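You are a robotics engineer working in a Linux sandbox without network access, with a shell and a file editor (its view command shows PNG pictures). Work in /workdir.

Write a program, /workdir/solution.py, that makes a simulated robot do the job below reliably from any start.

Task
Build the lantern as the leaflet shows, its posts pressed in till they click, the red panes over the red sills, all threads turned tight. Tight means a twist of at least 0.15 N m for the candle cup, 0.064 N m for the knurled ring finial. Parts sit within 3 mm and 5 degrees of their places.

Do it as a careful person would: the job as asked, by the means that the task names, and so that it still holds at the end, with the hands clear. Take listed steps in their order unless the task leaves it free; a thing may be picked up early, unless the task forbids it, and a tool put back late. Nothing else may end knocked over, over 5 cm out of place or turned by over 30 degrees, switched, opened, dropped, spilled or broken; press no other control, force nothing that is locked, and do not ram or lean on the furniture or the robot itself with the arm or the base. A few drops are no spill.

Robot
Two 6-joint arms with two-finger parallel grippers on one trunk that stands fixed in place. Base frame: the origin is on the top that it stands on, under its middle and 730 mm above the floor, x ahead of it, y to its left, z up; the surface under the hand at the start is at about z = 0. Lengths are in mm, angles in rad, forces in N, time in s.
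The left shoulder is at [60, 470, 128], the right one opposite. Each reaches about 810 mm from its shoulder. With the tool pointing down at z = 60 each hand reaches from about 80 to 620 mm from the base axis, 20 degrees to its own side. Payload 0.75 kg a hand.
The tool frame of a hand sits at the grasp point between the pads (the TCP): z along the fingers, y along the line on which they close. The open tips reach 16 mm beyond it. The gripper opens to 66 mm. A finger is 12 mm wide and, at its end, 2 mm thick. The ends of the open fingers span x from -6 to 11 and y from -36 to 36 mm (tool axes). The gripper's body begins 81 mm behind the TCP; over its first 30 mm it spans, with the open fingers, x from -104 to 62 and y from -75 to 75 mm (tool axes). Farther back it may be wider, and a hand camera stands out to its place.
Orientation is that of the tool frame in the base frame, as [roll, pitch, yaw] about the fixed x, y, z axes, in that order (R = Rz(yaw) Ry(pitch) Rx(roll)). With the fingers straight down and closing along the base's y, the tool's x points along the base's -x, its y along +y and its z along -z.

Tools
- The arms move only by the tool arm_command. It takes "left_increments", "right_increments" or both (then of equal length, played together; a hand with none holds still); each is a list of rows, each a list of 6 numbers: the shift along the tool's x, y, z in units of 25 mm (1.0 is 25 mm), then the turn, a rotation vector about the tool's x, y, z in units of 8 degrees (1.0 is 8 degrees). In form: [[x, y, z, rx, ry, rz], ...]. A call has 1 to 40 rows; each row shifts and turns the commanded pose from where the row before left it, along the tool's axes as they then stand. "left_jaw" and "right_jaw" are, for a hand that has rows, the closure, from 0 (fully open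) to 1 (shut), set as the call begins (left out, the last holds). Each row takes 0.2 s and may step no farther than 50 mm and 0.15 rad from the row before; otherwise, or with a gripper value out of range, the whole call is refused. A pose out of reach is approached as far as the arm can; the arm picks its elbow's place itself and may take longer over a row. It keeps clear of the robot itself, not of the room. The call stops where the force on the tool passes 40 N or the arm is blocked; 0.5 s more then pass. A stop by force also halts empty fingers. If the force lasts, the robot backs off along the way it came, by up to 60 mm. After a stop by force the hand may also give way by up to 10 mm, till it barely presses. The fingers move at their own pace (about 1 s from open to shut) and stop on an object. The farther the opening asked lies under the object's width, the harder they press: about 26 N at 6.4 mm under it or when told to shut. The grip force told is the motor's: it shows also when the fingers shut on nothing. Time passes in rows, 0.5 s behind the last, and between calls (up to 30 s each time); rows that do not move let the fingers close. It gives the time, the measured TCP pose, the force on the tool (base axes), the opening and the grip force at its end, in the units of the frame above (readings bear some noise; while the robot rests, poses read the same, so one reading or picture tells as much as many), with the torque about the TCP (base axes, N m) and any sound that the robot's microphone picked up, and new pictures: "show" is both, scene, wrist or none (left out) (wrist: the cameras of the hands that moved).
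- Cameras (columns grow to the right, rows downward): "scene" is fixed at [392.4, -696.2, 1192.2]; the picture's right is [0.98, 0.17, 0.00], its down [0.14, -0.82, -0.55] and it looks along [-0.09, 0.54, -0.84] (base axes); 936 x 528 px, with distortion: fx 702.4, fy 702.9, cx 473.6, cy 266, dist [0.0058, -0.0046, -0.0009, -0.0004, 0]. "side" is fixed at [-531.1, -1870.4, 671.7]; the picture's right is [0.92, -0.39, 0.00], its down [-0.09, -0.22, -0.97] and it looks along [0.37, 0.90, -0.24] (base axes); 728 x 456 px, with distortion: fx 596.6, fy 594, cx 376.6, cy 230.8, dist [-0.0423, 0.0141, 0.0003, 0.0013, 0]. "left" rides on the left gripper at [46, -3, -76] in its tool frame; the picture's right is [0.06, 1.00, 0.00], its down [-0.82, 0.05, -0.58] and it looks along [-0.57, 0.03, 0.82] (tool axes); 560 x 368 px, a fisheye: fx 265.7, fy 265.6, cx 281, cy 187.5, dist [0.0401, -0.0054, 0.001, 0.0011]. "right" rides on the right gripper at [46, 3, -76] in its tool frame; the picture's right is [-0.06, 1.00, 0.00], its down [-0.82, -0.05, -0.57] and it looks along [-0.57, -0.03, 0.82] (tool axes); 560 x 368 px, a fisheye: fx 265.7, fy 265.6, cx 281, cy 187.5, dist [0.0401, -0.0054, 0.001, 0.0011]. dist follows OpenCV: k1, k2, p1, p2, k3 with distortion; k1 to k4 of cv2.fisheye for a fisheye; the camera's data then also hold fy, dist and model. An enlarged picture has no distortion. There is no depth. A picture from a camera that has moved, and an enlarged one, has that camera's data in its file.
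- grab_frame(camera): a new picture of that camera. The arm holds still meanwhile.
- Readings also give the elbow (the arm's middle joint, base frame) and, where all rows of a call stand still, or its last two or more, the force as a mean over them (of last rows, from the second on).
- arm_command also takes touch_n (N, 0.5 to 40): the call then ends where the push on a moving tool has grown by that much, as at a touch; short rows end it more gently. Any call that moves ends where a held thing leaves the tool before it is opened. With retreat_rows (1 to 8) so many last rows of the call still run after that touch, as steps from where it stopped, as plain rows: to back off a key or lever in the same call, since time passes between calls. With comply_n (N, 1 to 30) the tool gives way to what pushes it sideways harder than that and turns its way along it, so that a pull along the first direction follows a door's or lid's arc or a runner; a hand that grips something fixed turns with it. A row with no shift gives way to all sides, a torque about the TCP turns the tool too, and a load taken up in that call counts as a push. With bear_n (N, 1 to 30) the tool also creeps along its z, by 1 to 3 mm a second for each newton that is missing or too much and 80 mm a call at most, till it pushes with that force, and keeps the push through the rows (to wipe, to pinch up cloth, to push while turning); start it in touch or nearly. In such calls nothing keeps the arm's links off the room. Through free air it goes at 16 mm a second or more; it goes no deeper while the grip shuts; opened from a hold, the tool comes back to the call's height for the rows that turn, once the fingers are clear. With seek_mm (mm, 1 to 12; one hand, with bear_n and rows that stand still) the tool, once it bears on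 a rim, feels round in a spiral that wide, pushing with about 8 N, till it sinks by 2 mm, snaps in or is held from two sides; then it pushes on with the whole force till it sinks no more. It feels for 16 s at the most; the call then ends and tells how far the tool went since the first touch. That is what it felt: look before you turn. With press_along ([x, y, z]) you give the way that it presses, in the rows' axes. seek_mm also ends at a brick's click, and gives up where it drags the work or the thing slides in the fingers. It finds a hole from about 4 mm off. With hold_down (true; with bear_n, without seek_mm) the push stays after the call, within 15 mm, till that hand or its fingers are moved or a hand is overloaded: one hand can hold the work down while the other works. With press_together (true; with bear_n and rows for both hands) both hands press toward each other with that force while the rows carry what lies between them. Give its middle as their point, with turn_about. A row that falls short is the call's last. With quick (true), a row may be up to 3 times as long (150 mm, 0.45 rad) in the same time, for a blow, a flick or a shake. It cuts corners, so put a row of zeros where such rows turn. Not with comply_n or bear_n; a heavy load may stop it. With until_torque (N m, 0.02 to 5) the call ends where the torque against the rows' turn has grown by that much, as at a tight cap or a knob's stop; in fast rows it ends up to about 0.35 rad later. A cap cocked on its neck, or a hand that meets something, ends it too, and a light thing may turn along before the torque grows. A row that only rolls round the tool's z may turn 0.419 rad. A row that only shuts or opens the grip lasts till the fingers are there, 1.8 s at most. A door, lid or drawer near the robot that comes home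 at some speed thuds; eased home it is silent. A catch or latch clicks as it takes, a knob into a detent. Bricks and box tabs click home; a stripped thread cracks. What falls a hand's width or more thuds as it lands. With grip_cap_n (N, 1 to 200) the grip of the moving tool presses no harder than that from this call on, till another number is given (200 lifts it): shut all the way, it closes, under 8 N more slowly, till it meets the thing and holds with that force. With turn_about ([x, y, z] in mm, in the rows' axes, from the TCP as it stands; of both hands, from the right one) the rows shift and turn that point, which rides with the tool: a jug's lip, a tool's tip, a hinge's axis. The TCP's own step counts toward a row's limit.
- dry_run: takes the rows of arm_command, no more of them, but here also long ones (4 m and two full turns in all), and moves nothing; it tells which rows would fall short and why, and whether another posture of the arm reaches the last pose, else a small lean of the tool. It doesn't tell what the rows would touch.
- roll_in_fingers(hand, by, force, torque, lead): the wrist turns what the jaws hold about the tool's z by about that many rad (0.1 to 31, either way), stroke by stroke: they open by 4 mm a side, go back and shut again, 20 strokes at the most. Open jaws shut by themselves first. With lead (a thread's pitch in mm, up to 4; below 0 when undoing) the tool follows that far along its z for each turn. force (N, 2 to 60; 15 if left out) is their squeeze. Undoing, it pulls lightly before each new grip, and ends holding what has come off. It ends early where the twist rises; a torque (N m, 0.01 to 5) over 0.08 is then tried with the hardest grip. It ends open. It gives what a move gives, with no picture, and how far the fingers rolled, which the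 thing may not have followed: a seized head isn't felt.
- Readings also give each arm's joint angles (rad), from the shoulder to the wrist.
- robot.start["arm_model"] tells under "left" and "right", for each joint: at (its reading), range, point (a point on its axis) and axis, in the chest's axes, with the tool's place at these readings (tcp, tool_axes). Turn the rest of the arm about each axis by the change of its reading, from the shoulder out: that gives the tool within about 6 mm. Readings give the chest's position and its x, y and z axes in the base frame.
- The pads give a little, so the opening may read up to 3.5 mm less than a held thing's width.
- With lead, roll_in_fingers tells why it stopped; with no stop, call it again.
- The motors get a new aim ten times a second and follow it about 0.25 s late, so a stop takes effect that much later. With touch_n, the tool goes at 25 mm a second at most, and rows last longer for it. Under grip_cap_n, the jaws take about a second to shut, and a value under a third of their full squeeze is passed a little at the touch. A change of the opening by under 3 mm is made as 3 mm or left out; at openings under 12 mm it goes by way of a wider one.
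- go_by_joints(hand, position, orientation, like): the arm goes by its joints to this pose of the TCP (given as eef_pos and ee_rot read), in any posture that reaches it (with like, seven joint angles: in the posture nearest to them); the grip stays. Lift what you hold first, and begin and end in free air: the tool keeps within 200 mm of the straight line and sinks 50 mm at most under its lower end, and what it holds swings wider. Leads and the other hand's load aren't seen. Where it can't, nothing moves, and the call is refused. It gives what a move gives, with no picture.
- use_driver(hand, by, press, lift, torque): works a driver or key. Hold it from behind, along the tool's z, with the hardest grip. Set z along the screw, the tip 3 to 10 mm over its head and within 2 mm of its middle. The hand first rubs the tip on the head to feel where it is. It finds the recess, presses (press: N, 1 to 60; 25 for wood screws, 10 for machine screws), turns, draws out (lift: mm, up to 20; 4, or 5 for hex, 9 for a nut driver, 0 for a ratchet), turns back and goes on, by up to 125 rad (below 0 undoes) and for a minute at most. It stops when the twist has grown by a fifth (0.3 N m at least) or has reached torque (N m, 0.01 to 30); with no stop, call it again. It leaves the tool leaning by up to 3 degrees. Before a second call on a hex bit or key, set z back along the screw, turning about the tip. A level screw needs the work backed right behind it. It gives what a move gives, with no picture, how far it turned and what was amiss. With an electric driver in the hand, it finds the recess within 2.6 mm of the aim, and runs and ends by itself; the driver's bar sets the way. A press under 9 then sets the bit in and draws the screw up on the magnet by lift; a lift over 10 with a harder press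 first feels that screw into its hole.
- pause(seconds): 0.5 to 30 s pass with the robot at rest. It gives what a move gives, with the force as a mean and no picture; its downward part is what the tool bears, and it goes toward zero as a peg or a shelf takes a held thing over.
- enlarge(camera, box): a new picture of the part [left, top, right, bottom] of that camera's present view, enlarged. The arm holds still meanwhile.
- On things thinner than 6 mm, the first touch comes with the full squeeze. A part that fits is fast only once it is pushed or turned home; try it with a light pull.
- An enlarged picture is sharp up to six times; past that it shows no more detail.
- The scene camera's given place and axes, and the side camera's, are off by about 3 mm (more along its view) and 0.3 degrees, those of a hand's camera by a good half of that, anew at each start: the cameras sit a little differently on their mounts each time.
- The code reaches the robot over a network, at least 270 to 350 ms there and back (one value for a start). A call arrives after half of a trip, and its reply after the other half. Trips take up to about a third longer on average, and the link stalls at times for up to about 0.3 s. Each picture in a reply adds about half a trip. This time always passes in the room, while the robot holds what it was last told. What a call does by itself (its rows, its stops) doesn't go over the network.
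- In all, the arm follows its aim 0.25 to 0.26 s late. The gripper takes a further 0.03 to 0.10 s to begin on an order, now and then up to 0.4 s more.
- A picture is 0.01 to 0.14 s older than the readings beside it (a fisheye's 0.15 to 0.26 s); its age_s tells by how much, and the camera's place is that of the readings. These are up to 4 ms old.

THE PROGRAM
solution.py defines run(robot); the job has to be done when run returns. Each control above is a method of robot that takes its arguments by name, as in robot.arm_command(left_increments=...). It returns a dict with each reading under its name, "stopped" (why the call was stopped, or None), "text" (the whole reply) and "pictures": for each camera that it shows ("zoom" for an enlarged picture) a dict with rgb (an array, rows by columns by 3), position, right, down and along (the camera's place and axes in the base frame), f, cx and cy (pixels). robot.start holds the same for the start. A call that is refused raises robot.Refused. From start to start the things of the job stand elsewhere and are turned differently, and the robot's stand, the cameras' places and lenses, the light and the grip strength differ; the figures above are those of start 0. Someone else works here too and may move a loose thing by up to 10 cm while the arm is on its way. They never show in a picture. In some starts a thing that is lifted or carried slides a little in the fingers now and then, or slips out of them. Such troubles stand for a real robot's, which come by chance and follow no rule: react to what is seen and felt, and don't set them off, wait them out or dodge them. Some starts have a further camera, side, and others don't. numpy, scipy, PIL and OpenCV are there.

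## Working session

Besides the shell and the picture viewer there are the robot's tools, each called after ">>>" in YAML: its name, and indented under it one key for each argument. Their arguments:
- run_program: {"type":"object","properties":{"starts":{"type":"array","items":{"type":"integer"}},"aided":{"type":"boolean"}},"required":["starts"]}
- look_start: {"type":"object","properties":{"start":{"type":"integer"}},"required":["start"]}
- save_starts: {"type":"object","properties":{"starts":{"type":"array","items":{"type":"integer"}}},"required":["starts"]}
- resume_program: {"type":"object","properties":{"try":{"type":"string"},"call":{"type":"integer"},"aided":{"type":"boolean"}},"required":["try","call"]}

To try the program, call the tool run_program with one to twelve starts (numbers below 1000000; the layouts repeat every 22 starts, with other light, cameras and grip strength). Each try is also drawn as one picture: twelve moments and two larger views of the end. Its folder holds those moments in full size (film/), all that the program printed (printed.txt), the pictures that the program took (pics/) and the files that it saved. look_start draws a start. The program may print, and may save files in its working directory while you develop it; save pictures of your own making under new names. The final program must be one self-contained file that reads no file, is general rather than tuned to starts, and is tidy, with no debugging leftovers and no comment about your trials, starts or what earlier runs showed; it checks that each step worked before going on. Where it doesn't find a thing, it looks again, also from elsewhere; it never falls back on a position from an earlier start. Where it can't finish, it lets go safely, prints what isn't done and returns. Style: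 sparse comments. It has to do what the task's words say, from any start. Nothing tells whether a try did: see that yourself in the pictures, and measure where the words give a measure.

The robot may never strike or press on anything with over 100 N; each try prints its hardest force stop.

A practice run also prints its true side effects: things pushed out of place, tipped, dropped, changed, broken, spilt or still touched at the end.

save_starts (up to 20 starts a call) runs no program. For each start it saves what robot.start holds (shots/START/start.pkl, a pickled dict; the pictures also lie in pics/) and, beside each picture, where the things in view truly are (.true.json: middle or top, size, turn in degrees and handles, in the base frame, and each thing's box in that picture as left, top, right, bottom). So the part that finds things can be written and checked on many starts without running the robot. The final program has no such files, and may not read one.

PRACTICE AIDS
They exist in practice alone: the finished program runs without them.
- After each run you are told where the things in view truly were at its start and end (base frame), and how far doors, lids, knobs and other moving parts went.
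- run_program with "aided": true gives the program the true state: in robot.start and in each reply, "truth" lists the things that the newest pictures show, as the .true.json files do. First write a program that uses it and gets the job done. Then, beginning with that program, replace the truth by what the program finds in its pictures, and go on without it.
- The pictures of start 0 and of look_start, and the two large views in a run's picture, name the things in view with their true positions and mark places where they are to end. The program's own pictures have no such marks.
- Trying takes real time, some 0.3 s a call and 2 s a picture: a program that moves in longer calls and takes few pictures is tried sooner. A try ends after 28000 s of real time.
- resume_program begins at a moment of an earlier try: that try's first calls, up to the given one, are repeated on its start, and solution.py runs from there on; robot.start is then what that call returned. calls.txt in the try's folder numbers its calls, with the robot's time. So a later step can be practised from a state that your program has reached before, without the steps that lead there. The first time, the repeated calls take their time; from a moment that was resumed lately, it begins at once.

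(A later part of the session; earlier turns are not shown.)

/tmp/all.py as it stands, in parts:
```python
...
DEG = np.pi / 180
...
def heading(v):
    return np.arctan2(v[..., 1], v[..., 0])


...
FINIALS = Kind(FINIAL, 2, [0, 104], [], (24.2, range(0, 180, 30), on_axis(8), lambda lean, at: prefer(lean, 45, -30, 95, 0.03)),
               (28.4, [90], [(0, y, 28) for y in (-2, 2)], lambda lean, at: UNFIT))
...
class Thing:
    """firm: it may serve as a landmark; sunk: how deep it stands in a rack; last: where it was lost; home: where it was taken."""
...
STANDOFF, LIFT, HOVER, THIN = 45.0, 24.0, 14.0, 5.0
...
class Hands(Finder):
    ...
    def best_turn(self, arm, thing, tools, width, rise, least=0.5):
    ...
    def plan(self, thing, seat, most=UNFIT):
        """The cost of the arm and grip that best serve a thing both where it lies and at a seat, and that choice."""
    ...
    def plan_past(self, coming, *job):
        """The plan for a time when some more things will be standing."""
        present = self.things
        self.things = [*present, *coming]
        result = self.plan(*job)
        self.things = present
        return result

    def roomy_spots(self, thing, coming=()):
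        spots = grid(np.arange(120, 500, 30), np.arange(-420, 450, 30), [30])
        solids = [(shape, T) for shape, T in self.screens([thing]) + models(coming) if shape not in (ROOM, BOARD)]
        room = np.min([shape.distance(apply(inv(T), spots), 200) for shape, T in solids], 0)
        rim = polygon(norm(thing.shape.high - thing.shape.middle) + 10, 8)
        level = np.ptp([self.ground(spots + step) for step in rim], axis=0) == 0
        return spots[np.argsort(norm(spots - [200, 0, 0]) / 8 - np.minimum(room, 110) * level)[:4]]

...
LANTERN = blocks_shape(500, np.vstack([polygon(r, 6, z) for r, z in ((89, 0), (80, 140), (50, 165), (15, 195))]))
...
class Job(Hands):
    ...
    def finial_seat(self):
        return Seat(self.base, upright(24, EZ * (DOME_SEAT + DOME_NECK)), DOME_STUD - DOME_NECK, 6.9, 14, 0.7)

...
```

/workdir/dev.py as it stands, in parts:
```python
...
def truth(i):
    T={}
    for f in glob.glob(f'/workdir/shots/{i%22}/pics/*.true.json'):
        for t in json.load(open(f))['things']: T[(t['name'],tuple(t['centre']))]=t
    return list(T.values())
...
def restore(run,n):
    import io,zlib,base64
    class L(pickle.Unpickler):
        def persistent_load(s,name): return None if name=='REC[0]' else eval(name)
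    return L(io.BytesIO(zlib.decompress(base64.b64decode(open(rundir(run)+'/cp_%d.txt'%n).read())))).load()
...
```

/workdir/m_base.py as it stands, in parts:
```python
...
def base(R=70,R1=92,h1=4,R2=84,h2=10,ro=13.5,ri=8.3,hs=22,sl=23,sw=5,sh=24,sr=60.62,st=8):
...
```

```bash
cd /workdir && cat mk.sh rec.py devtools.py exp12.py dev.py ed.py; ls; ls runs | tail -20; df -h . | tail -1
```

```text
#!/bin/bash
# mk.sh EXP [RUN CALL]
cat src/*.py rec.py devtools.py $1 > solution.py
if [ -n "$2" ]; then echo "STATE=($3,'$(cat runs/$2/cp_$3.txt)')" >> solution.py; fi
python -c "import ast;ast.parse(open('solution.py').read())"

LAST=[None]
class Recorder:
    def __init__(self, robot):
        import pickle
        self._r=robot; self.start=robot.start; self.Refused=robot.Refused; self._n=0; self._p=pickle
        self._f=open('log.pkl','wb'); self._dump('start',{},robot.start,0); self.note=None
    def _dump(self,name,kw,r,dt):
        r=dict(r)
        if r.get('pictures'):
            r['pictures']={c:{**p,'rgb':cv2.imencode('.jpg',np.ascontiguousarray(p['rgb'][...,::-1]),[cv2.IMWRITE_JPEG_QUALITY,97,cv2.IMWRITE_JPEG_SAMPLING_FACTOR,cv2.IMWRITE_JPEG_SAMPLING_FACTOR_444])[1].tobytes()} for c,p in r['pictures'].items()}
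        self._p.dump(dict(n=self._n,name=name,kw=kw,r=r,dt=dt,note=getattr(self,'note',None) if self._n else None),self._f); self._f.flush()
    def __getattr__(self,name):
        if name=='note': return None
        f=getattr(self._r,name)
        def g(**kw):
            t=time.time()
            if t-T0>LIMIT: raise TimeoutError('time')
            r=f(**kw); self._n+=1; LAST[0]=r; self._dump(name,kw,r,time.time()-t); return r
        return g

# ======================================================================== DEV
import resource, time, pickle, base64, zlib, sys, traceback, io
np.set_printoptions(precision=2,suppress=True,linewidth=220)
LOG=open('log.txt','w'); REC=[None]; STATE=None; T0=time.time()
def log(*a):
    print('[%d]'%(REC[0]._n if REC[0] else -1),*a,file=LOG,flush=True)
def fmt(d): return np.round(np.r_[d[:3],d[3:]/DEG],1)
_look=Bench.look
def look(self,arm,points=None,marks=None):
    T0=arm.tool(); v=_look(self,arm,points,marks)
    log('  look',arm.name,'zoom' if points is not None else '','%.2f/%.2f'%(LASTFIT[0].score,LASTFIT[0].proof),'' if v.placed else 'UNPLACED','corr',fmt(gap(T0,arm.tool())),'sd',fmt(np.sqrt(np.diag(carry(v.cov,np.eye(4),shift(T0[:3,3]))))))
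    v.log[1]=v.T; return v
Bench.look=look
NAMES={id(v):k for k,v in list(globals().items()) if isinstance(v,(Shape,Kind))}
NAMES[id(FINGERS[0])]='FINGERS[0]'; NAMES[id(FINGERS[1])]='FINGERS[1]'
LASTFIT=[None]; FITS=[]; QUIET=[]; VIEWS=[]
_fit=Fit.__init__
def fit_init(self,view,things,*a,**k):
    _fit(self,view,things,*a,**k); views=[view]; LASTFIT[0]=self
    if len(things)==1 and hasattr(views[0],'n') and not QUIET and sys._getframe(2).f_code.co_name!='look':
        log('    fit',NAMES[id(things[0][0])],'score %.2f/%.2f n %d'%(self.score,self.proof,self.count),'x',fmt(self.x),'sd',fmt(np.sqrt(np.diag(self.cov))))
        FITS.append((views[-1].n,views[-1].T,NAMES[id(things[0][0])],self.T,self.score))
Fit.__init__=fit_init
def trace(cls,*names):
    for name in names:
        def wrap_(f,name=name):
            def g(self,*a,**k):
                t=time.process_time(); log('>',name,*[getattr(x,'name','') for x in a])
                try: return f(self,*a,**k)
                except Trouble as e: log('! trouble in',name,e); raise
                finally:
                    if time.process_time()-t>8: log('<',name,'cpu %.1f'%(time.process_time()-t))
            return g
        if hasattr(cls,name): setattr(cls,name,wrap_(getattr(cls,name)))
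trace(Bench,'travel','vantage'); trace(Hands,'take','bring','let_go','line_up','insert','lower','lay_out','set_down')
_settle=Arm.settle
def settle(self,T,point=PAD,*a,**k):
    n=REC[0]._n; r=_settle(self,T,point,*a,**k)
    log('   settle','calls',REC[0]._n-n,'left',fmt(gap(T@shift(point),self.tool()@shift(point)))); return r
Arm.settle=settle
_read=Arm.read
def read(self,reply):
    _read(self,reply)
    if reply.get('stopped') or reply.get('heard'): log('   !!',self.name,'stopped:',reply.get('stopped'),'heard:',reply.get('heard'))
Arm.read=read
_fw=fit_widely
def fit_widely(*a): LASTFIT[0]=_fw(*a); return LASTFIT[0]
_watch=Hands.watch
def watch(self,arm,seat):
    T=_watch(self,arm,seat); R=seat.poses[0][:3,:3] if arm.held.kind is PANES else np.eye(3); e=seat.error(T); P=carry(arm.hold_doubt,T,pose(R,T[:3,3]))
    log('  SEEN',arm.held.name,fmt(np.r_[e[:3]@R,e[3:]@R]),'+-',np.sqrt(np.diag(P))[:3].round(1),'from',(unit(T[:3,3]-self.other(arm).lens.T[:3,3])@R).round(1),'F',np.round(arm.reply[arm.name+'_contact_force']))
    return T
Hands.watch=watch
def logged(cls,name,show):
    f=getattr(cls,name)
    def g(self,*a,**k):
        r=f(self,*a,**k); log('  ='+name,*show(self,r,*a)); return r
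    setattr(cls,name,g)
trace(Job,'verify','sight_in','recover_part','face_wick','press_home','bear_down','screw_down','mount','sort_panes','sort_sills','ready_finial','track')
trace(Hands,'approach','put_aside','free','withdraw'); trace(Finder,'search','confirm'); trace(Spanner,'tighten')
logged(Job,'sight_in',lambda s,r,t,seat,*a:(t.name,r,t.T is not None and fmt(seat.error(t.T))))
logged(Spanner,'measure',lambda s,r,*a:('%.2f'%r,))
logged(Spanner,'feel',lambda s,r,*a:('%.2f'%r,))
logged(Arm,'grip',lambda s,r,*a:(s.name,a,s.opening))
logged(Job,'redness',lambda s,r,*a:(r,))
logged(Job,'track',lambda s,r,*a:(fmt(gap(s.things[0].T@pose(rz(30*DEG)),s.base.T)),))
logged(Hands,'take',lambda s,r,t,arm,G,w:(t.name,arm.name,'lean %.0f'%(np.arccos(np.clip(-G[2,2],-1,1))/DEG),'w',arm.opening,'hold',fmt(gap(inv(G),arm.hold))))
logged(Spanner,'swing',lambda s,r,*a:('%.2f'%r,'w',s.arm.opening,np.round(s.arm.reply[s.arm.name+'_contact_force'])))
logged(Spanner,'stroke',lambda s,r,l:(r,len(s.yaws),'lean %.0f'%(s.lean/DEG),l[1::3]))
logged(Hands,'enters',lambda s,r,a,seat:(a.held.name,r))
def short(r): return [l for l in r['text'].split('\n') if not l.startswith(('right','chest','left','clock'))]
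_pic=Bench.picture
def picture(self,arm,points=None):
    v=_pic(self,arm,points); v.n=REC[0]._n; v.log=[v.n,v.T,[(NAMES[id(s)],U,m) for s,U,m in v.blockers],[(t.name,NAMES[id(t.shape)],t.T,t.firm,t.placed) for t in self.standing()]]; VIEWS.append(v.log); return v
Bench.picture=picture
_g=Finder.guesses
def guesses(self,view,thing,*a):
    QUIET.append(1); r=_g(self,view,thing,*a); QUIET.pop()
    log('   guesses',thing.name,' '.join('%.2f/%.2f%s'%(f.proof,f.score,np.round(apply(f.T,thing.shape.middle)).astype(int).tolist()) for f in r[:2]))
    if r: FITS.append((view.n,view.T,NAMES[id(thing.shape)],r[0].T,r[0].score))
    return r
Finder.guesses=guesses
CLASSES={c.__name__:c for c in (Job,Arm,Chain,View,Thing,Seat)}
class Saver(pickle.Pickler):
    def persistent_id(self,o):
        if isinstance(o,Recorder): return 'REC[0]'
        if isinstance(o,(Shape,Kind)): return NAMES[id(o)]
        if isinstance(o,type) and o.__name__ in CLASSES: return o.__name__
        if isinstance(o,np.ndarray) and o.dtype==np.uint8 and o.size>9999: return 'None'
class Loader(pickle.Unpickler):
    def persistent_load(self,name): return eval(name)
def checkpoint(job,label):
    b=io.BytesIO(); Saver(b,2).dump(job); n=REC[0]._n
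    open('cp_%d.txt'%n,'w').write(base64.b64encode(zlib.compress(b.getvalue())).decode()); log('CHECKPOINT',label,'cpu %.0f'%time.process_time(),'real %.0f'%(time.time()-T0),'rss',resource.getrusage(0).ru_maxrss//1024)
    pickle.dump((VIEWS,FITS),open('fits.pkl','wb'))
def restore(): return Loader(io.BytesIO(zlib.decompress(base64.b64decode(STATE[1])))).load()
def run(robot):
    robot=Recorder(robot); REC[0]=robot
    if STATE: robot._n=STATE[0]
    try: body(robot)
    except Exception: traceback.print_exc(file=LOG); LOG.flush(); print(traceback.format_exc()[-300:])
    pickle.dump((VIEWS,FITS),open('fits.pkl','wb')); log('cpu',time.process_time())

STOP=99; LIMIT=8400
_sills=Job.sort_sills
Job.sort_sills=lambda s:_sills(s) if s.first_red is None else None
_mount=Job.mount; MIS=[]
def mount(s,*a):
    try: return _mount(s,*a)
    except Trouble as e: MIS.append('%d:%s'%(REC[0]._n,str(e).replace('the ',''))); raise
Job.mount=mount
def body(robot):
    failed=[]
    if STATE: j=restore()
    else:
        j=Job(robot); j.done=0; j.prepare()
        for t in j.loose: log('FOUND',t.name,None if t.T is None else (t.centre.round(),round(np.arccos(np.clip(t.T[2,2],-1,1))/DEG)))
        checkpoint(j,'survey')
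    try:
        for k,step in enumerate(j.steps()):
            if j.done<=k<STOP:
                if step[0]=='candle' and failed: continue
                log('STEP',k,step[0])
                try: j.persist(j.mount,*step)
                except Trouble as e:
                    failed.append(step[0]); log('FAILED',step[0],e); j.stand_back()
                    if len(failed)>1 or step[0] in ('post','crown ring','dome'): break
                j.done=k+1; checkpoint(j,step[0])
        j.stand_back()
    finally: print('FAILED' if failed else 'OK',failed,j.done,'; '.join(MIS))
import glob,sys,json,pickle,time
from scipy import optimize,ndimage
for _f in sorted(glob.glob('/workdir/src/*.py')): exec(compile(open(_f).read(),_f,'exec'))
from lg import *; from mont import *
np.set_printoptions(precision=2,suppress=True,linewidth=200)
def draw(view,things,others=(),k=1,crop=False,step=3,col=(255,255,0)):
    im=np.ascontiguousarray(view.rgb[...,::-1]); im=cv2.resize(im,None,fx=k,fy=k,interpolation=cv2.INTER_CUBIC); A=[]
    for s,T in things:
        P,D,w=outline(view,s,T,list(things)+list(others),step)
        if not len(P): continue
        uv=(view.project(P)+.5)*k-.5; A.append(uv)
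        for p in uv: cv2.circle(im,(int(p[0]*16),int(p[1]*16)),8,col,-1,cv2.LINE_AA,4)
    if crop and A:
        A=np.vstack(A); lo=np.maximum(A.min(0)-25,0).astype(int); hi=(A.max(0)+25).astype(int); im=im[lo[1]:hi[1],lo[0]:hi[0]]
    return im
def shapefit(make,p0,obs,free,iters=((6,2),(4,1.3),(3,.8),(3,.7)),psig=2.0,others=None):
    """obs: list of [view,T,sigma6]; joint fit of shape parameters and one pose a view"""
    p=dict(p0); n=len(free)
    for reach,width in iters:
        sh=make(**p); shs=[make(**{**p,k:p[k]+.05}) for k in free]; rows=[]
        for i,o in enumerate(obs):
            v,T,sg=o[:3]; eye=apply(inv(T),v.T[:3,3]); P,D,w=outline(v,sh,T,o[3] if len(o)>3 else (),4)
            S=sh.segments(eye); Po=apply(inv(T),P); A=S[:,:3]; d=S[:,3:6]-A
            t=np.clip(((Po[:,None]-A)*d).sum(2)/np.maximum((d*d).sum(1),1e-9),0,1); e=np.linalg.norm(A+t[...,None]*d-Po[:,None],axis=2)+(S[:,6]<=0)*9; ix=e.argmin(1); t=t[np.arange(len(ix)),ix][:,None]
            uv,al,no=normals(v,P,D); J=np.zeros((len(P),n+6*len(obs)))
            for j,s2 in enumerate(shs):
                S2=s2.segments(eye)[ix]; J[:,j]=((v.project(apply(T,S2[:,:3]*(1-t)+S2[:,3:6]*t))-uv)*no).sum(1)/.05
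            F=Fit.__new__(Fit); F.frame=shift(T[:3,3]); F.x=np.zeros(6)
            J[:,n+6*i:n+6*i+6]=F.slopes(v,P,no); rows.append((J,w)+edge_candidates(v,uv,al,no,reach))
        J,w,off,cl=(np.concatenate(v) for v in zip(*rows)); dx=np.zeros(J.shape[1]); sig=np.r_[[psig]*n,np.concatenate([np.maximum(o[2],1e-6) for o in obs])]
        for s in np.geomspace(width,.55*width,7):
            near=cl*np.exp(-.5*((off-(J@dx)[:,None])/s)**2)+1e-12; fo=near.sum(1); k=w*fo/(fo+.12)/(s*s*12)
            H=(J*k[:,None]).T@J+np.diag(sig**-2.); dx=np.linalg.solve(H,(k*(near*off).sum(1)/fo)@J)
        for j,k in enumerate(free): p[k]+=dx[j]
        for i,o in enumerate(obs): o[1]=moved(o[1],dx[n+6*i:n+6*i+6])
    sd=np.sqrt(np.diag(np.linalg.inv(H)))
    print(' '.join(f'{k}={p[k]:.2f}({sd[j]:.2f})' for j,k in enumerate(free)),'inl',(fo>.2).mean().round(2))
    return p
def truth(i):
    T={}
    for f in glob.glob(f'/workdir/shots/{i%22}/pics/*.true.json'):
        for t in json.load(open(f))['things']: T[(t['name'],tuple(t['centre']))]=t
    return list(T.values())
def true_board(i):
    th=truth(i); r=[t for t in th if t['name']=='crown ring'][0]; a=(r['yaw']+90)*DEG; B=pose(rz(a),np.array(r['centre'])+rz(a)@[-78,-178,-5]); B[2,3]=10
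    for _ in range(2):
        P=[];Q=[]
        for t in th:
            if 'post' in t['name']: c=np.array(POST_HOLES)
            elif 'pane' in t['name']: c=np.array(PANE_SLOTS)+[-0.6,0]
            else: continue
            l=apply(inv(B),t['centre'])[:2]; P.append(c[np.linalg.norm(c-l,axis=1).argmin()]); Q.append(t['centre'][:2])
        P=np.array(P,float);Q=np.array(Q); p=P-P.mean(0); q=Q-Q.mean(0); a=np.arctan2((p[:,0]*q[:,1]-p[:,1]*q[:,0]).sum(),(p*q).sum())
        B=pose(rz(a),np.r_[Q.mean(0)-rz(a)[:2,:2]@P.mean(0),10])
    return B
def rd(r,h): return pose(Rotation.from_euler('xyz',r[h+'_ee_rot']).as_matrix(),r[h+'_eef_pos'])

class Fake:
    def __init__(self,start): self.start=start
def start_of(i): return pickle.load(open(f'/workdir/shots/{i%22}/start.pkl','rb'))
def restore(run,n):
    import io,zlib,base64
    class L(pickle.Unpickler):
        def persistent_load(s,name): return None if name=='REC[0]' else eval(name)
    return L(io.BytesIO(zlib.decompress(base64.b64decode(open(rundir(run)+'/cp_%d.txt'%n).read())))).load()
def why(j,arm,q,opening,but):
    out=[]
    obs=[(t.name,t.shape,t.T) for t in j.standing(but)]+[('room',ROOM,j.things[0].T),('mast',MAST,np.eye(4))]+[('ped',PEDESTAL,a.foot) for a in j.arms]
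    for pn,(s,T) in zip(('up','fore','palm','f1','f2'),arm.parts(q,opening)):
        for name,sh,U in obs:
            if name=='ped' and pn in('up','fore'): continue
            out.append((round(float(sh.distance(apply(inv(U)@T,s.points),80).min()),1),pn,name))
    return sorted(out)[:2]
def sub(p,*pairs):
    s=open(p).read()
    for a,b in pairs:
        assert s.count(a)==1,(p,a,s.count(a)); s=s.replace(a,b)
    open(p,'w').write(s)
def between(p,a,b,new):
    s=open(p).read(); i=s.index(a); j=s.index(b,i) if b else len(s); open(p,'w').write(s[:i]+new+s[j:])
aims.py
b1.py
b2.py
b3.py
b4.py
b5.py
b6.py
b7.py
cal1.py
cal2.py
cal3.py
cal4.py
cal5.py
calls.py
chk.py
dev.py
devtools.py
ed.py
exp1.py
exp10.py
exp11.py
exp12.py
exp2.py
exp3.py
exp4.py
exp5.py
exp6.py
exp7.py
exp8.py
exp9.py
lg.py
lv.sh
m_base.py
m_fin.py
m_parts.py
m_parts2.py
mem.py
mk.sh
mont.py
o1.txt
o2.txt
old
pics
rec.py
runs
runv.py
shots
sim.py
solution.py
src
st.py
start0
sw.py
t1.py
t2.py
t3.py
t4.py
t5.py
t6.py
t7.py
t8.py
t9.py
tab.py
tm.py
v
017_start26
017_start27
017_start28
017_start29
017_start30
017_start31
017_start32
017_start33
018_start34
018_start35
018_start36
018_start37
018_start38
018_start39
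018_start40
018_start45
018_start46
018_start47
018_start50
018_start51
/dev/vda        252G  4.3G   77G   6% /
```

```bash
cd /workdir && export OMP_NUM_THREADS=1 OPENBLAS_NUM_THREADS=1 && cat lv.sh runv.py sim.py lg.py; ls runs/018_start39 | head -40; grep -n "FOUND\|CHECKPOINT\|trouble\|lay_out" runs/018_start39/log.txt | head -60
```

```text
#!/bin/bash
# lv.sh RUN a b [pattern]
d=$(ls -d runs/$1* | head -1)
awk -v a=$2 -v b=$3 'match($0,/^\[[0-9]+\]/){n=substr($0,2,RLENGTH-2)+0} n>=a&&n<=b' $d/log.txt | grep -E "${4:-.}" | grep -v "> travel" | sed -E 's/ sd \[.*//; s/  +/ /g; s/\[ /[/g; s/\. / /g; s/\.\]/]/g' | cut -c1-170
from dev import *
def views(run):
    L={e['n']:e for e in load(run)}; V,F=pickle.load(open(rundir(run)+'/fits.pkl','rb')); out={}
    for n,T,bl,th in V:
        v=View(pic(L[n])); v.T=T; v.blockers=[(eval(s),U,m) for s,U,m in bl]; v.n=n; v.zoom=L[n]['name']=='enlarge'; v.cam=L[n]['kw']['camera']
        v.things=[]
        for name,s,U,firm,placed in th:
            t=Thing(name,eval(s),U,None,firm); t.placed=placed; v.things.append(t)
        v.fits=[(eval(s),U,sc) for m,_,s,U,sc in F if m==n]; out[n]=v
    return out
def show(run,ns=None,cols=3,w=560,plain=False,out='v/a.png',kit=True):
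    V=views(run); ims=[]; ns=[n for n in (ns or V) if n in V]
    for n in ns:
        v=V[n]; k=w/v.size[0]
        if plain: im=v.rgb[...,::-1].copy()
        else:
            fs=[(s,U) for s,U,_ in v.fits]; known=[(t.shape,t.T) for t in v.things if not any(t.shape is s and norm(t.T[:3,3]-U[:3,3])<30 for s,U in fs)]
            im=draw(v,known if kit else [],fs,k,step=7,col=(0,255,0))
            for s,U in fs:
                P,D,_=outline(v,s,U,known,4)
                for p in (v.project(P)+.5)*k-.5: cv2.circle(im,(int(p[0]*16),int(p[1]*16)),10,(255,0,255),-1,cv2.LINE_AA,4)
        ims.append(im)
    mont(out,ims,cols,w,labels=ns)
if __name__=='__main__':
    a=sys.argv; show(a[1],eval(a[2]) if len(a)>2 else None,**(eval('dict(%s)'%a[3]) if len(a)>3 else {}))
"""kinematic dry run of the whole job, with perfect sight"""
from dev import *
def state(i):
    j=Job(Fake(start_of(i))); B=true_board(i); j.things=kit_at(B)+j.loose; j.base=j.things[1]; th=truth(i); rng=np.random.default_rng(i)
    for thing,name in zip(j.loose,('dome','ring','candle','cup','finial')):
        tr=[t for t in th if t['name'].endswith(name)]; kind=thing.kind
        if tr: t=tr[0]; c=np.array(t['centre']); R=rz(t['yaw']*DEG if name!='candle' else (wrap(t['yaw']+45,180)-45)*DEG)@rx(t.get('tilt',0)*DEG)
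        else: c=apply(B,[rng.uniform(-220,-110),rng.uniform(-140,120),12]); R=rz(rng.uniform(0,7))@rx(103*DEG)
        if name=='ring': R=B[:3,:3]@rz(30*DEG)
        T=pose(R,c-R@kind.shape.middle); T[2,3]=max(j.ground(c),3*(name=='dome'))-(kind.shape.corners@R[2]).min(); thing.T=T
    j.base.placed=True; j.first_red=0
    for k,t in enumerate(j.things[8:14]): t.name=['red pane','brass pane'][k>2]
    return j
class Refused(Exception): pass
Fake.Refused=Refused
def follow(self,path,pace=26,push=None,jaw=None,**k):
    self.q=np.array(path[-1]); self.opening=self.opening if jaw is None else jaw
    if push is not None: self.heard.add('snap')
    return True
def settle(self,T,point=PAD,above=0,**k): self.q=self.solve(shift(EZ*above)@T); return True
def grip(self,o,f=200): self.opening=o if o else W[0]-1.5 if sys._getframe(1).f_code.co_name!='press_home' else 5
def dip(self,d): self.q=self.solve(shift(-EZ*d)@self.tool())
Arm.follow,Arm.settle,Arm.grip,Arm.dip=follow,settle,grip,dip; W=[0]; OUT=[]
class F:
    def __init__(s,T): s.T=T; s.score=s.proof=.9; s.count=99; s.placed=s.sound=True
Bench.look=lambda s,*a,**k:F(np.eye(4)); Hands.refit=lambda s,t,*a,**k:F(t.T); Hands.inspect=lambda s,arm,m=None:setattr(arm,'hold_doubt',s.slip(arm,1 if arm.opening<5 else .1)+covariance(np.repeat([1.2,.005],3)))
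def look(s,arm,*a,**k): return F(arm.tool()@arm.mount)
def gauge(s,arm,view,noise):
    P=arm.hold_doubt; arm.hold_doubt=P@np.linalg.solve(P+noise,noise); OUT[-1]+='.'; return True
Bench.look=look; Hands.gauge=gauge; Job.sight_in=lambda s,t,seat,*a:(setattr(t,'T',seat.nearest(t.T)),1)[1]
Job.track=Job.face_wick=Job.sort_sills=lambda s,*a:None
_take=Hands.take
def take(s,t,arm,G,w): W[0]=w; OUT.append('%s%d%s'%(arm.name[0],round(np.arccos(np.clip(-G[2,2],-1,1))/DEG),'e'*(w in(58,28.4)))); _take(s,t,arm,G,w)
Hands.take=take
def tighten(sp,tw): OUT.append('(%s%d/%.1f)'%(sp.arm.name[0],round(sp.lean/DEG),np.ptp(sp.yaws))); sp.swing(sp.yaws[-1]); sp.job.withdraw(sp.arm); return True
Spanner.tighten=tighten
_lg=Hands.let_go
def let_go(s,arm,seat):
    if arm.held.kind is PANES: OUT.append('v%d'%((arm.tool()@arm.hold)[2,3]-33.8))
    return _lg(s,arm,seat)
Hands.let_go=let_go
if __name__=='__main__':
  for i in map(int,sys.argv[1:]):
    j=state(i); OUT.clear(); t0=time.time()
    try:
        j.ready_finial(); OUT.append('%.0fs'%(time.time()-t0))
        for step in j.steps(): OUT.append('|'); j.mount(*step)
        for a in j.arms: j.park(a)
    except Trouble as e:
        import traceback; OUT.append('TROUBLE %s %s'%(e,[f.name for f in traceback.extract_tb(e.__traceback__)][1:]))
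    print('%2d'%i,' '.join(OUT).replace(' | ','|'),'%.0fs'%(time.time()-t0),flush=True)
import pickle,cv2,numpy as np,glob
def rundir(run): return sorted(glob.glob(f'/workdir/runs/{run}*'),key=len)[0]
def load(run):
    f=rundir(run)+'/log.pkl'
    out=[]
    with open(f,'rb') as h:
        while True:
            try: out.append(pickle.load(h))
            except EOFError: break
    return out
def pic(e,c=None):
    ps=e['r']['pictures']; p=dict(ps[c or list(ps)[0]])
    p['rgb']=cv2.imdecode(np.frombuffer(p['rgb'],np.uint8),1)[...,::-1].copy(); return p
calls.txt
cp_235.txt
cp_272.txt
cp_302.txt
cp_334.txt
cp_363.txt
cp_394.txt
cp_430.txt
cp_461.txt
cp_48.txt
cp_496.txt
cp_545.txt
cp_584.txt
cp_630.txt
cp_672.txt
cp_708.txt
cp_733.txt
cp_758.txt
cp_769.txt
film
film.png
fits.pkl
log.pkl
log.txt
pics
printed.txt
solution.py
86:[46] > lay_out finial  
87:[46] ! trouble in lay_out no way to grip the finial
88:[46] < lay_out cpu 39.2
89:[46] ! trouble in ready_finial no way to grip the finial
99:[47] > lay_out finial  
100:[47] ! trouble in lay_out no way to grip the finial
101:[47] < lay_out cpu 37.0
102:[47] ! trouble in ready_finial no way to grip the finial
112:[48] > lay_out finial  
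113:[48] ! trouble in lay_out no way to grip the finial
114:[48] < lay_out cpu 37.2
115:[48] ! trouble in ready_finial no way to grip the finial
119:[48] FOUND dome (array([464., 428.,  61.]), 0)
120:[48] FOUND crown ring (array([441., 232.,  15.]), 0)
121:[48] FOUND candle (array([ 136., -181.,   21.]), 90)
122:[48] FOUND candle cup (array([204., 435.,  25.]), 0)
123:[48] FOUND finial (array([273., -75.,  20.]), 104)
124:[48] CHECKPOINT survey cpu 171 real 544 rss 191
351:[235] CHECKPOINT candle cup cpu 185 real 2070 rss 214
421:[272] CHECKPOINT candle cpu 194 real 2221 rss 214
476:[302] CHECKPOINT post cpu 200 real 2363 rss 214
530:[334] CHECKPOINT post cpu 205 real 2516 rss 214
584:[363] CHECKPOINT post cpu 211 real 2663 rss 214
640:[394] CHECKPOINT post cpu 216 real 2817 rss 214
698:[430] CHECKPOINT post cpu 222 real 2962 rss 214
752:[461] CHECKPOINT post cpu 227 real 3081 rss 214
816:[496] CHECKPOINT red pane cpu 232 real 3249 rss 214
893:[545] CHECKPOINT brass pane cpu 238 real 3472 rss 214
954:[584] CHECKPOINT red pane cpu 244 real 3636 rss 214
1030:[630] CHECKPOINT brass pane cpu 251 real 3864 rss 214
1089:[672] CHECKPOINT red pane cpu 261 real 4119 rss 214
1149:[708] CHECKPOINT brass pane cpu 267 real 4299 rss 214
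1201:[733] CHECKPOINT crown ring cpu 273 real 4395 rss 214
1255:[758] CHECKPOINT dome cpu 276 real 4495 rss 214
1258:[758] > lay_out finial 
1259:[758] ! trouble in lay_out no way to grip the finial
1260:[758] < lay_out cpu 26.1
1261:[758] ! trouble in mount no way to grip the finial
1272:[761] > lay_out finial 
1273:[761] ! trouble in lay_out no way to grip the finial
1274:[761] < lay_out cpu 32.8
1275:[761] ! trouble in mount no way to grip the finial
1286:[764] > lay_out finial 
1287:[764] ! trouble in lay_out no way to grip the finial
1288:[764] < lay_out cpu 33.8
1289:[764] ! trouble in mount no way to grip the finial
1298:[765] > lay_out finial 
1299:[765] ! trouble in lay_out no way to grip the finial
1300:[765] < lay_out cpu 33.5
1301:[765] ! trouble in mount no way to grip the finial
1310:[766] > lay_out finial 
1311:[766] ! trouble in lay_out no way to grip the finial
1312:[766] < lay_out cpu 32.6
1313:[766] ! trouble in mount no way to grip the finial
1322:[767] > lay_out finial 
1323:[767] ! trouble in lay_out no way to grip the finial
1324:[767] < lay_out cpu 32.2
1325:[767] ! trouble in mount no way to grip the finial
1332:[769] CHECKPOINT finial cpu 471 real 4882 rss 214
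```

```bash
cd /workdir && grep -n "FOUND\|CHECKPOINT\|trouble\|lay_out" runs/018_start51/log.txt | head -30; python - <<'E'
from dev import *
for i in range(22):
    print(i, [(t['name'][:6],np.round(t['centre']).astype(int).tolist(),t.get('tilt')) for t in truth(i) if t['name'].split()[0] in('candle','knurled','finial','dome','ring') or 'finial' in t['name'] or 'dome' in t['name']])
print(truth(7)[0].keys(), [t for t in truth(7) if 'cup' in t['name']])
E
```

```text
85:[47] FOUND dome (array([507., 456.,  61.]), 0)
86:[47] FOUND crown ring (array([464., 228.,  15.]), 0)
87:[47] FOUND candle (array([ 207., -373.,   23.]), 1)
88:[47] FOUND candle cup (array([220., 462.,  18.]), 46)
89:[47] FOUND finial (array([182.,  91.,  11.]), 104)
90:[47] CHECKPOINT survey cpu 48 real 323 rss 191
93:[47] > lay_out candle cup 
94:[47] ! trouble in lay_out no way to grip the candle cup
95:[47] ! trouble in mount no way to grip the candle cup
103:[48] > lay_out candle cup 
104:[48] ! trouble in lay_out no way to grip the candle cup
105:[48] ! trouble in mount no way to grip the candle cup
113:[49] > lay_out candle cup 
114:[49] ! trouble in lay_out no way to grip the candle cup
115:[49] ! trouble in mount no way to grip the candle cup
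123:[50] > lay_out candle cup 
124:[50] ! trouble in lay_out no way to grip the candle cup
125:[50] ! trouble in mount no way to grip the candle cup
133:[51] > lay_out candle cup 
134:[51] ! trouble in lay_out no way to grip the candle cup
135:[51] ! trouble in mount no way to grip the candle cup
143:[52] > lay_out candle cup 
144:[52] ! trouble in lay_out no way to grip the candle cup
145:[52] ! trouble in mount no way to grip the candle cup
151:[54] CHECKPOINT candle cup cpu 76 real 424 rss 191
210:[86] CHECKPOINT post cpu 82 real 579 rss 191
275:[133] CHECKPOINT post cpu 90 real 843 rss 191
415:[224] CHECKPOINT post cpu 108 real 1276 rss 192
469:[262] CHECKPOINT post cpu 113 real 1469 rss 192
553:[310] CHECKPOINT post cpu 121 real 1692 rss 192
0 [('lanter', [380, 527, 55], 10), ('candle', [90, 333, 15], 0)]
1 [('lanter', [510, 395, 57], 0), ('candle', [256, 443, 15], 0)]
2 [('lanter', [458, 479, 55], 10), ('candle', [216, 492, 15], 0)]
3 [('lanter', [547, 385, 55], 10), ('candle', [211, 464, 15], 0)]
4 [('lanter', [550, 384, 57], 0), ('candle', [343, 455, 25], 0)]
5 [('lanter', [383, 468, 55], 10), ('candle', [180, 295, 15], 0)]
6 [('lanter', [318, 447, 55], 10), ('candle', [143, 327, 15], 0)]
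7 [('lanter', [507, 455, 57], 0), ('candle', [220, 460, 18], 46)]
8 [('lanter', [526, 458, 53], 7), ('candle', [209, 506, 15], 0)]
9 [('lanter', [482, 469, 54], 9), ('candle', [98, 316, 15], 0)]
10 [('lanter', [461, 520, 54], 9), ('candle', [228, 446, 25], 0)]
11 [('lanter', [465, 409, 56], 8), ('candle', [154, 360, 15], 0)]
12 [('lanter', [419, 481, 54], 8), ('candle', [262, 456, 25], 0)]
13 [('lanter', [486, 440, 57], 0), ('candle', [268, 501, 15], 0)]
14 [('lanter', [480, 387, 57], 0), ('candle', [186, 306, 15], 0)]
15 [('lanter', [489, 422, 57], 0), ('candle', [139, 311, 15], 0)]
16 [('lanter', [458, 509, 53], 7), ('candle', [220, 471, 25], 0)]
17 [('lanter', [471, 421, 57], 0), ('candle', [210, 429, 25], 0)]
18 [('lanter', [468, 411, 57], 0), ('candle', [164, 226, 15], 0)]
19 [('lanter', [494, 431, 57], 0), ('candle', [327, 465, 25], 0)]
20 [('lanter', [413, 481, 54], 9), ('candle', [237, 387, 25], 0)]
21 [('lanter', [525, 436, 54], 9), ('candle', [195, 350, 15], 0)]
dict_keys(['name', 'centre', 'size', 'yaw', 'tilt', 'foot_top_z', 'box']) [{'name': 'candle cup', 'centre': [220.0, 460.0, 18.0], 'size': [44.0, 44.0, 30.0], 'yaw': 18.0, 'tilt': 46, 'foot_top_z': [-11.0, 48.0], 'box': [477, -14, 523, 34]}]
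```

```bash
cd /workdir && export OMP_NUM_THREADS=1 OPENBLAS_NUM_THREADS=1 && python - <<'E'
from dev import *
j=restore('018_start39',48)
print('base',j.base.T[:3,3],'board yaw',heading(j.things[0].T[:3,0])/DEG)
f=j.finial; print(f.T, f.centre)
seat=j.finial_seat(); coming=[Thing('lantern',LANTERN,j.base.T)]
print('now',j.plan(f,seat)[0],'later',j.plan_past(coming,f,seat)[0])
print(j.roomy_spots(f,coming))
# feasible grips at source
for arm in j.arms:
    for G,w,c in FINIALS.grips:
        r,t=j.best_turn(arm,f,f.T@FINIALS.turns@G,w,LIFT)
        if t is not None: print(arm.name,'w',w,'lean %.0f'%(np.arccos(np.clip(-G[2,2],-1,1))/DEG),'yaw %.0f'%(heading(G[:3,1])/DEG),'cost %.1f'%c,'there %.1f'%r)
E
python runv.py 018_start39 "range(1,49)" "cols=5,w=380" >/dev/null
```

```text
base [360.22  55.41  10.  ] board yaw -0.7301301401771879
[[ -0.43   0.32   0.84 255.8 ]
 [  0.88  -0.09   0.47 -85.3 ]
 [  0.23   0.94  -0.25  25.27]
 [  0.     0.     0.     1.  ]] [273.25 -75.49  20.19]
now 100.0 later 100.0
[[150. -60.  30.]
 [150.  60.  30.]
 [120. 150.  30.]
 [150. -30.  30.]]
left w 24.2 lean 110 yaw 150 cost 100.0 there 8.1
right w 24.2 lean 110 yaw 150 cost 100.0 there 7.2
```

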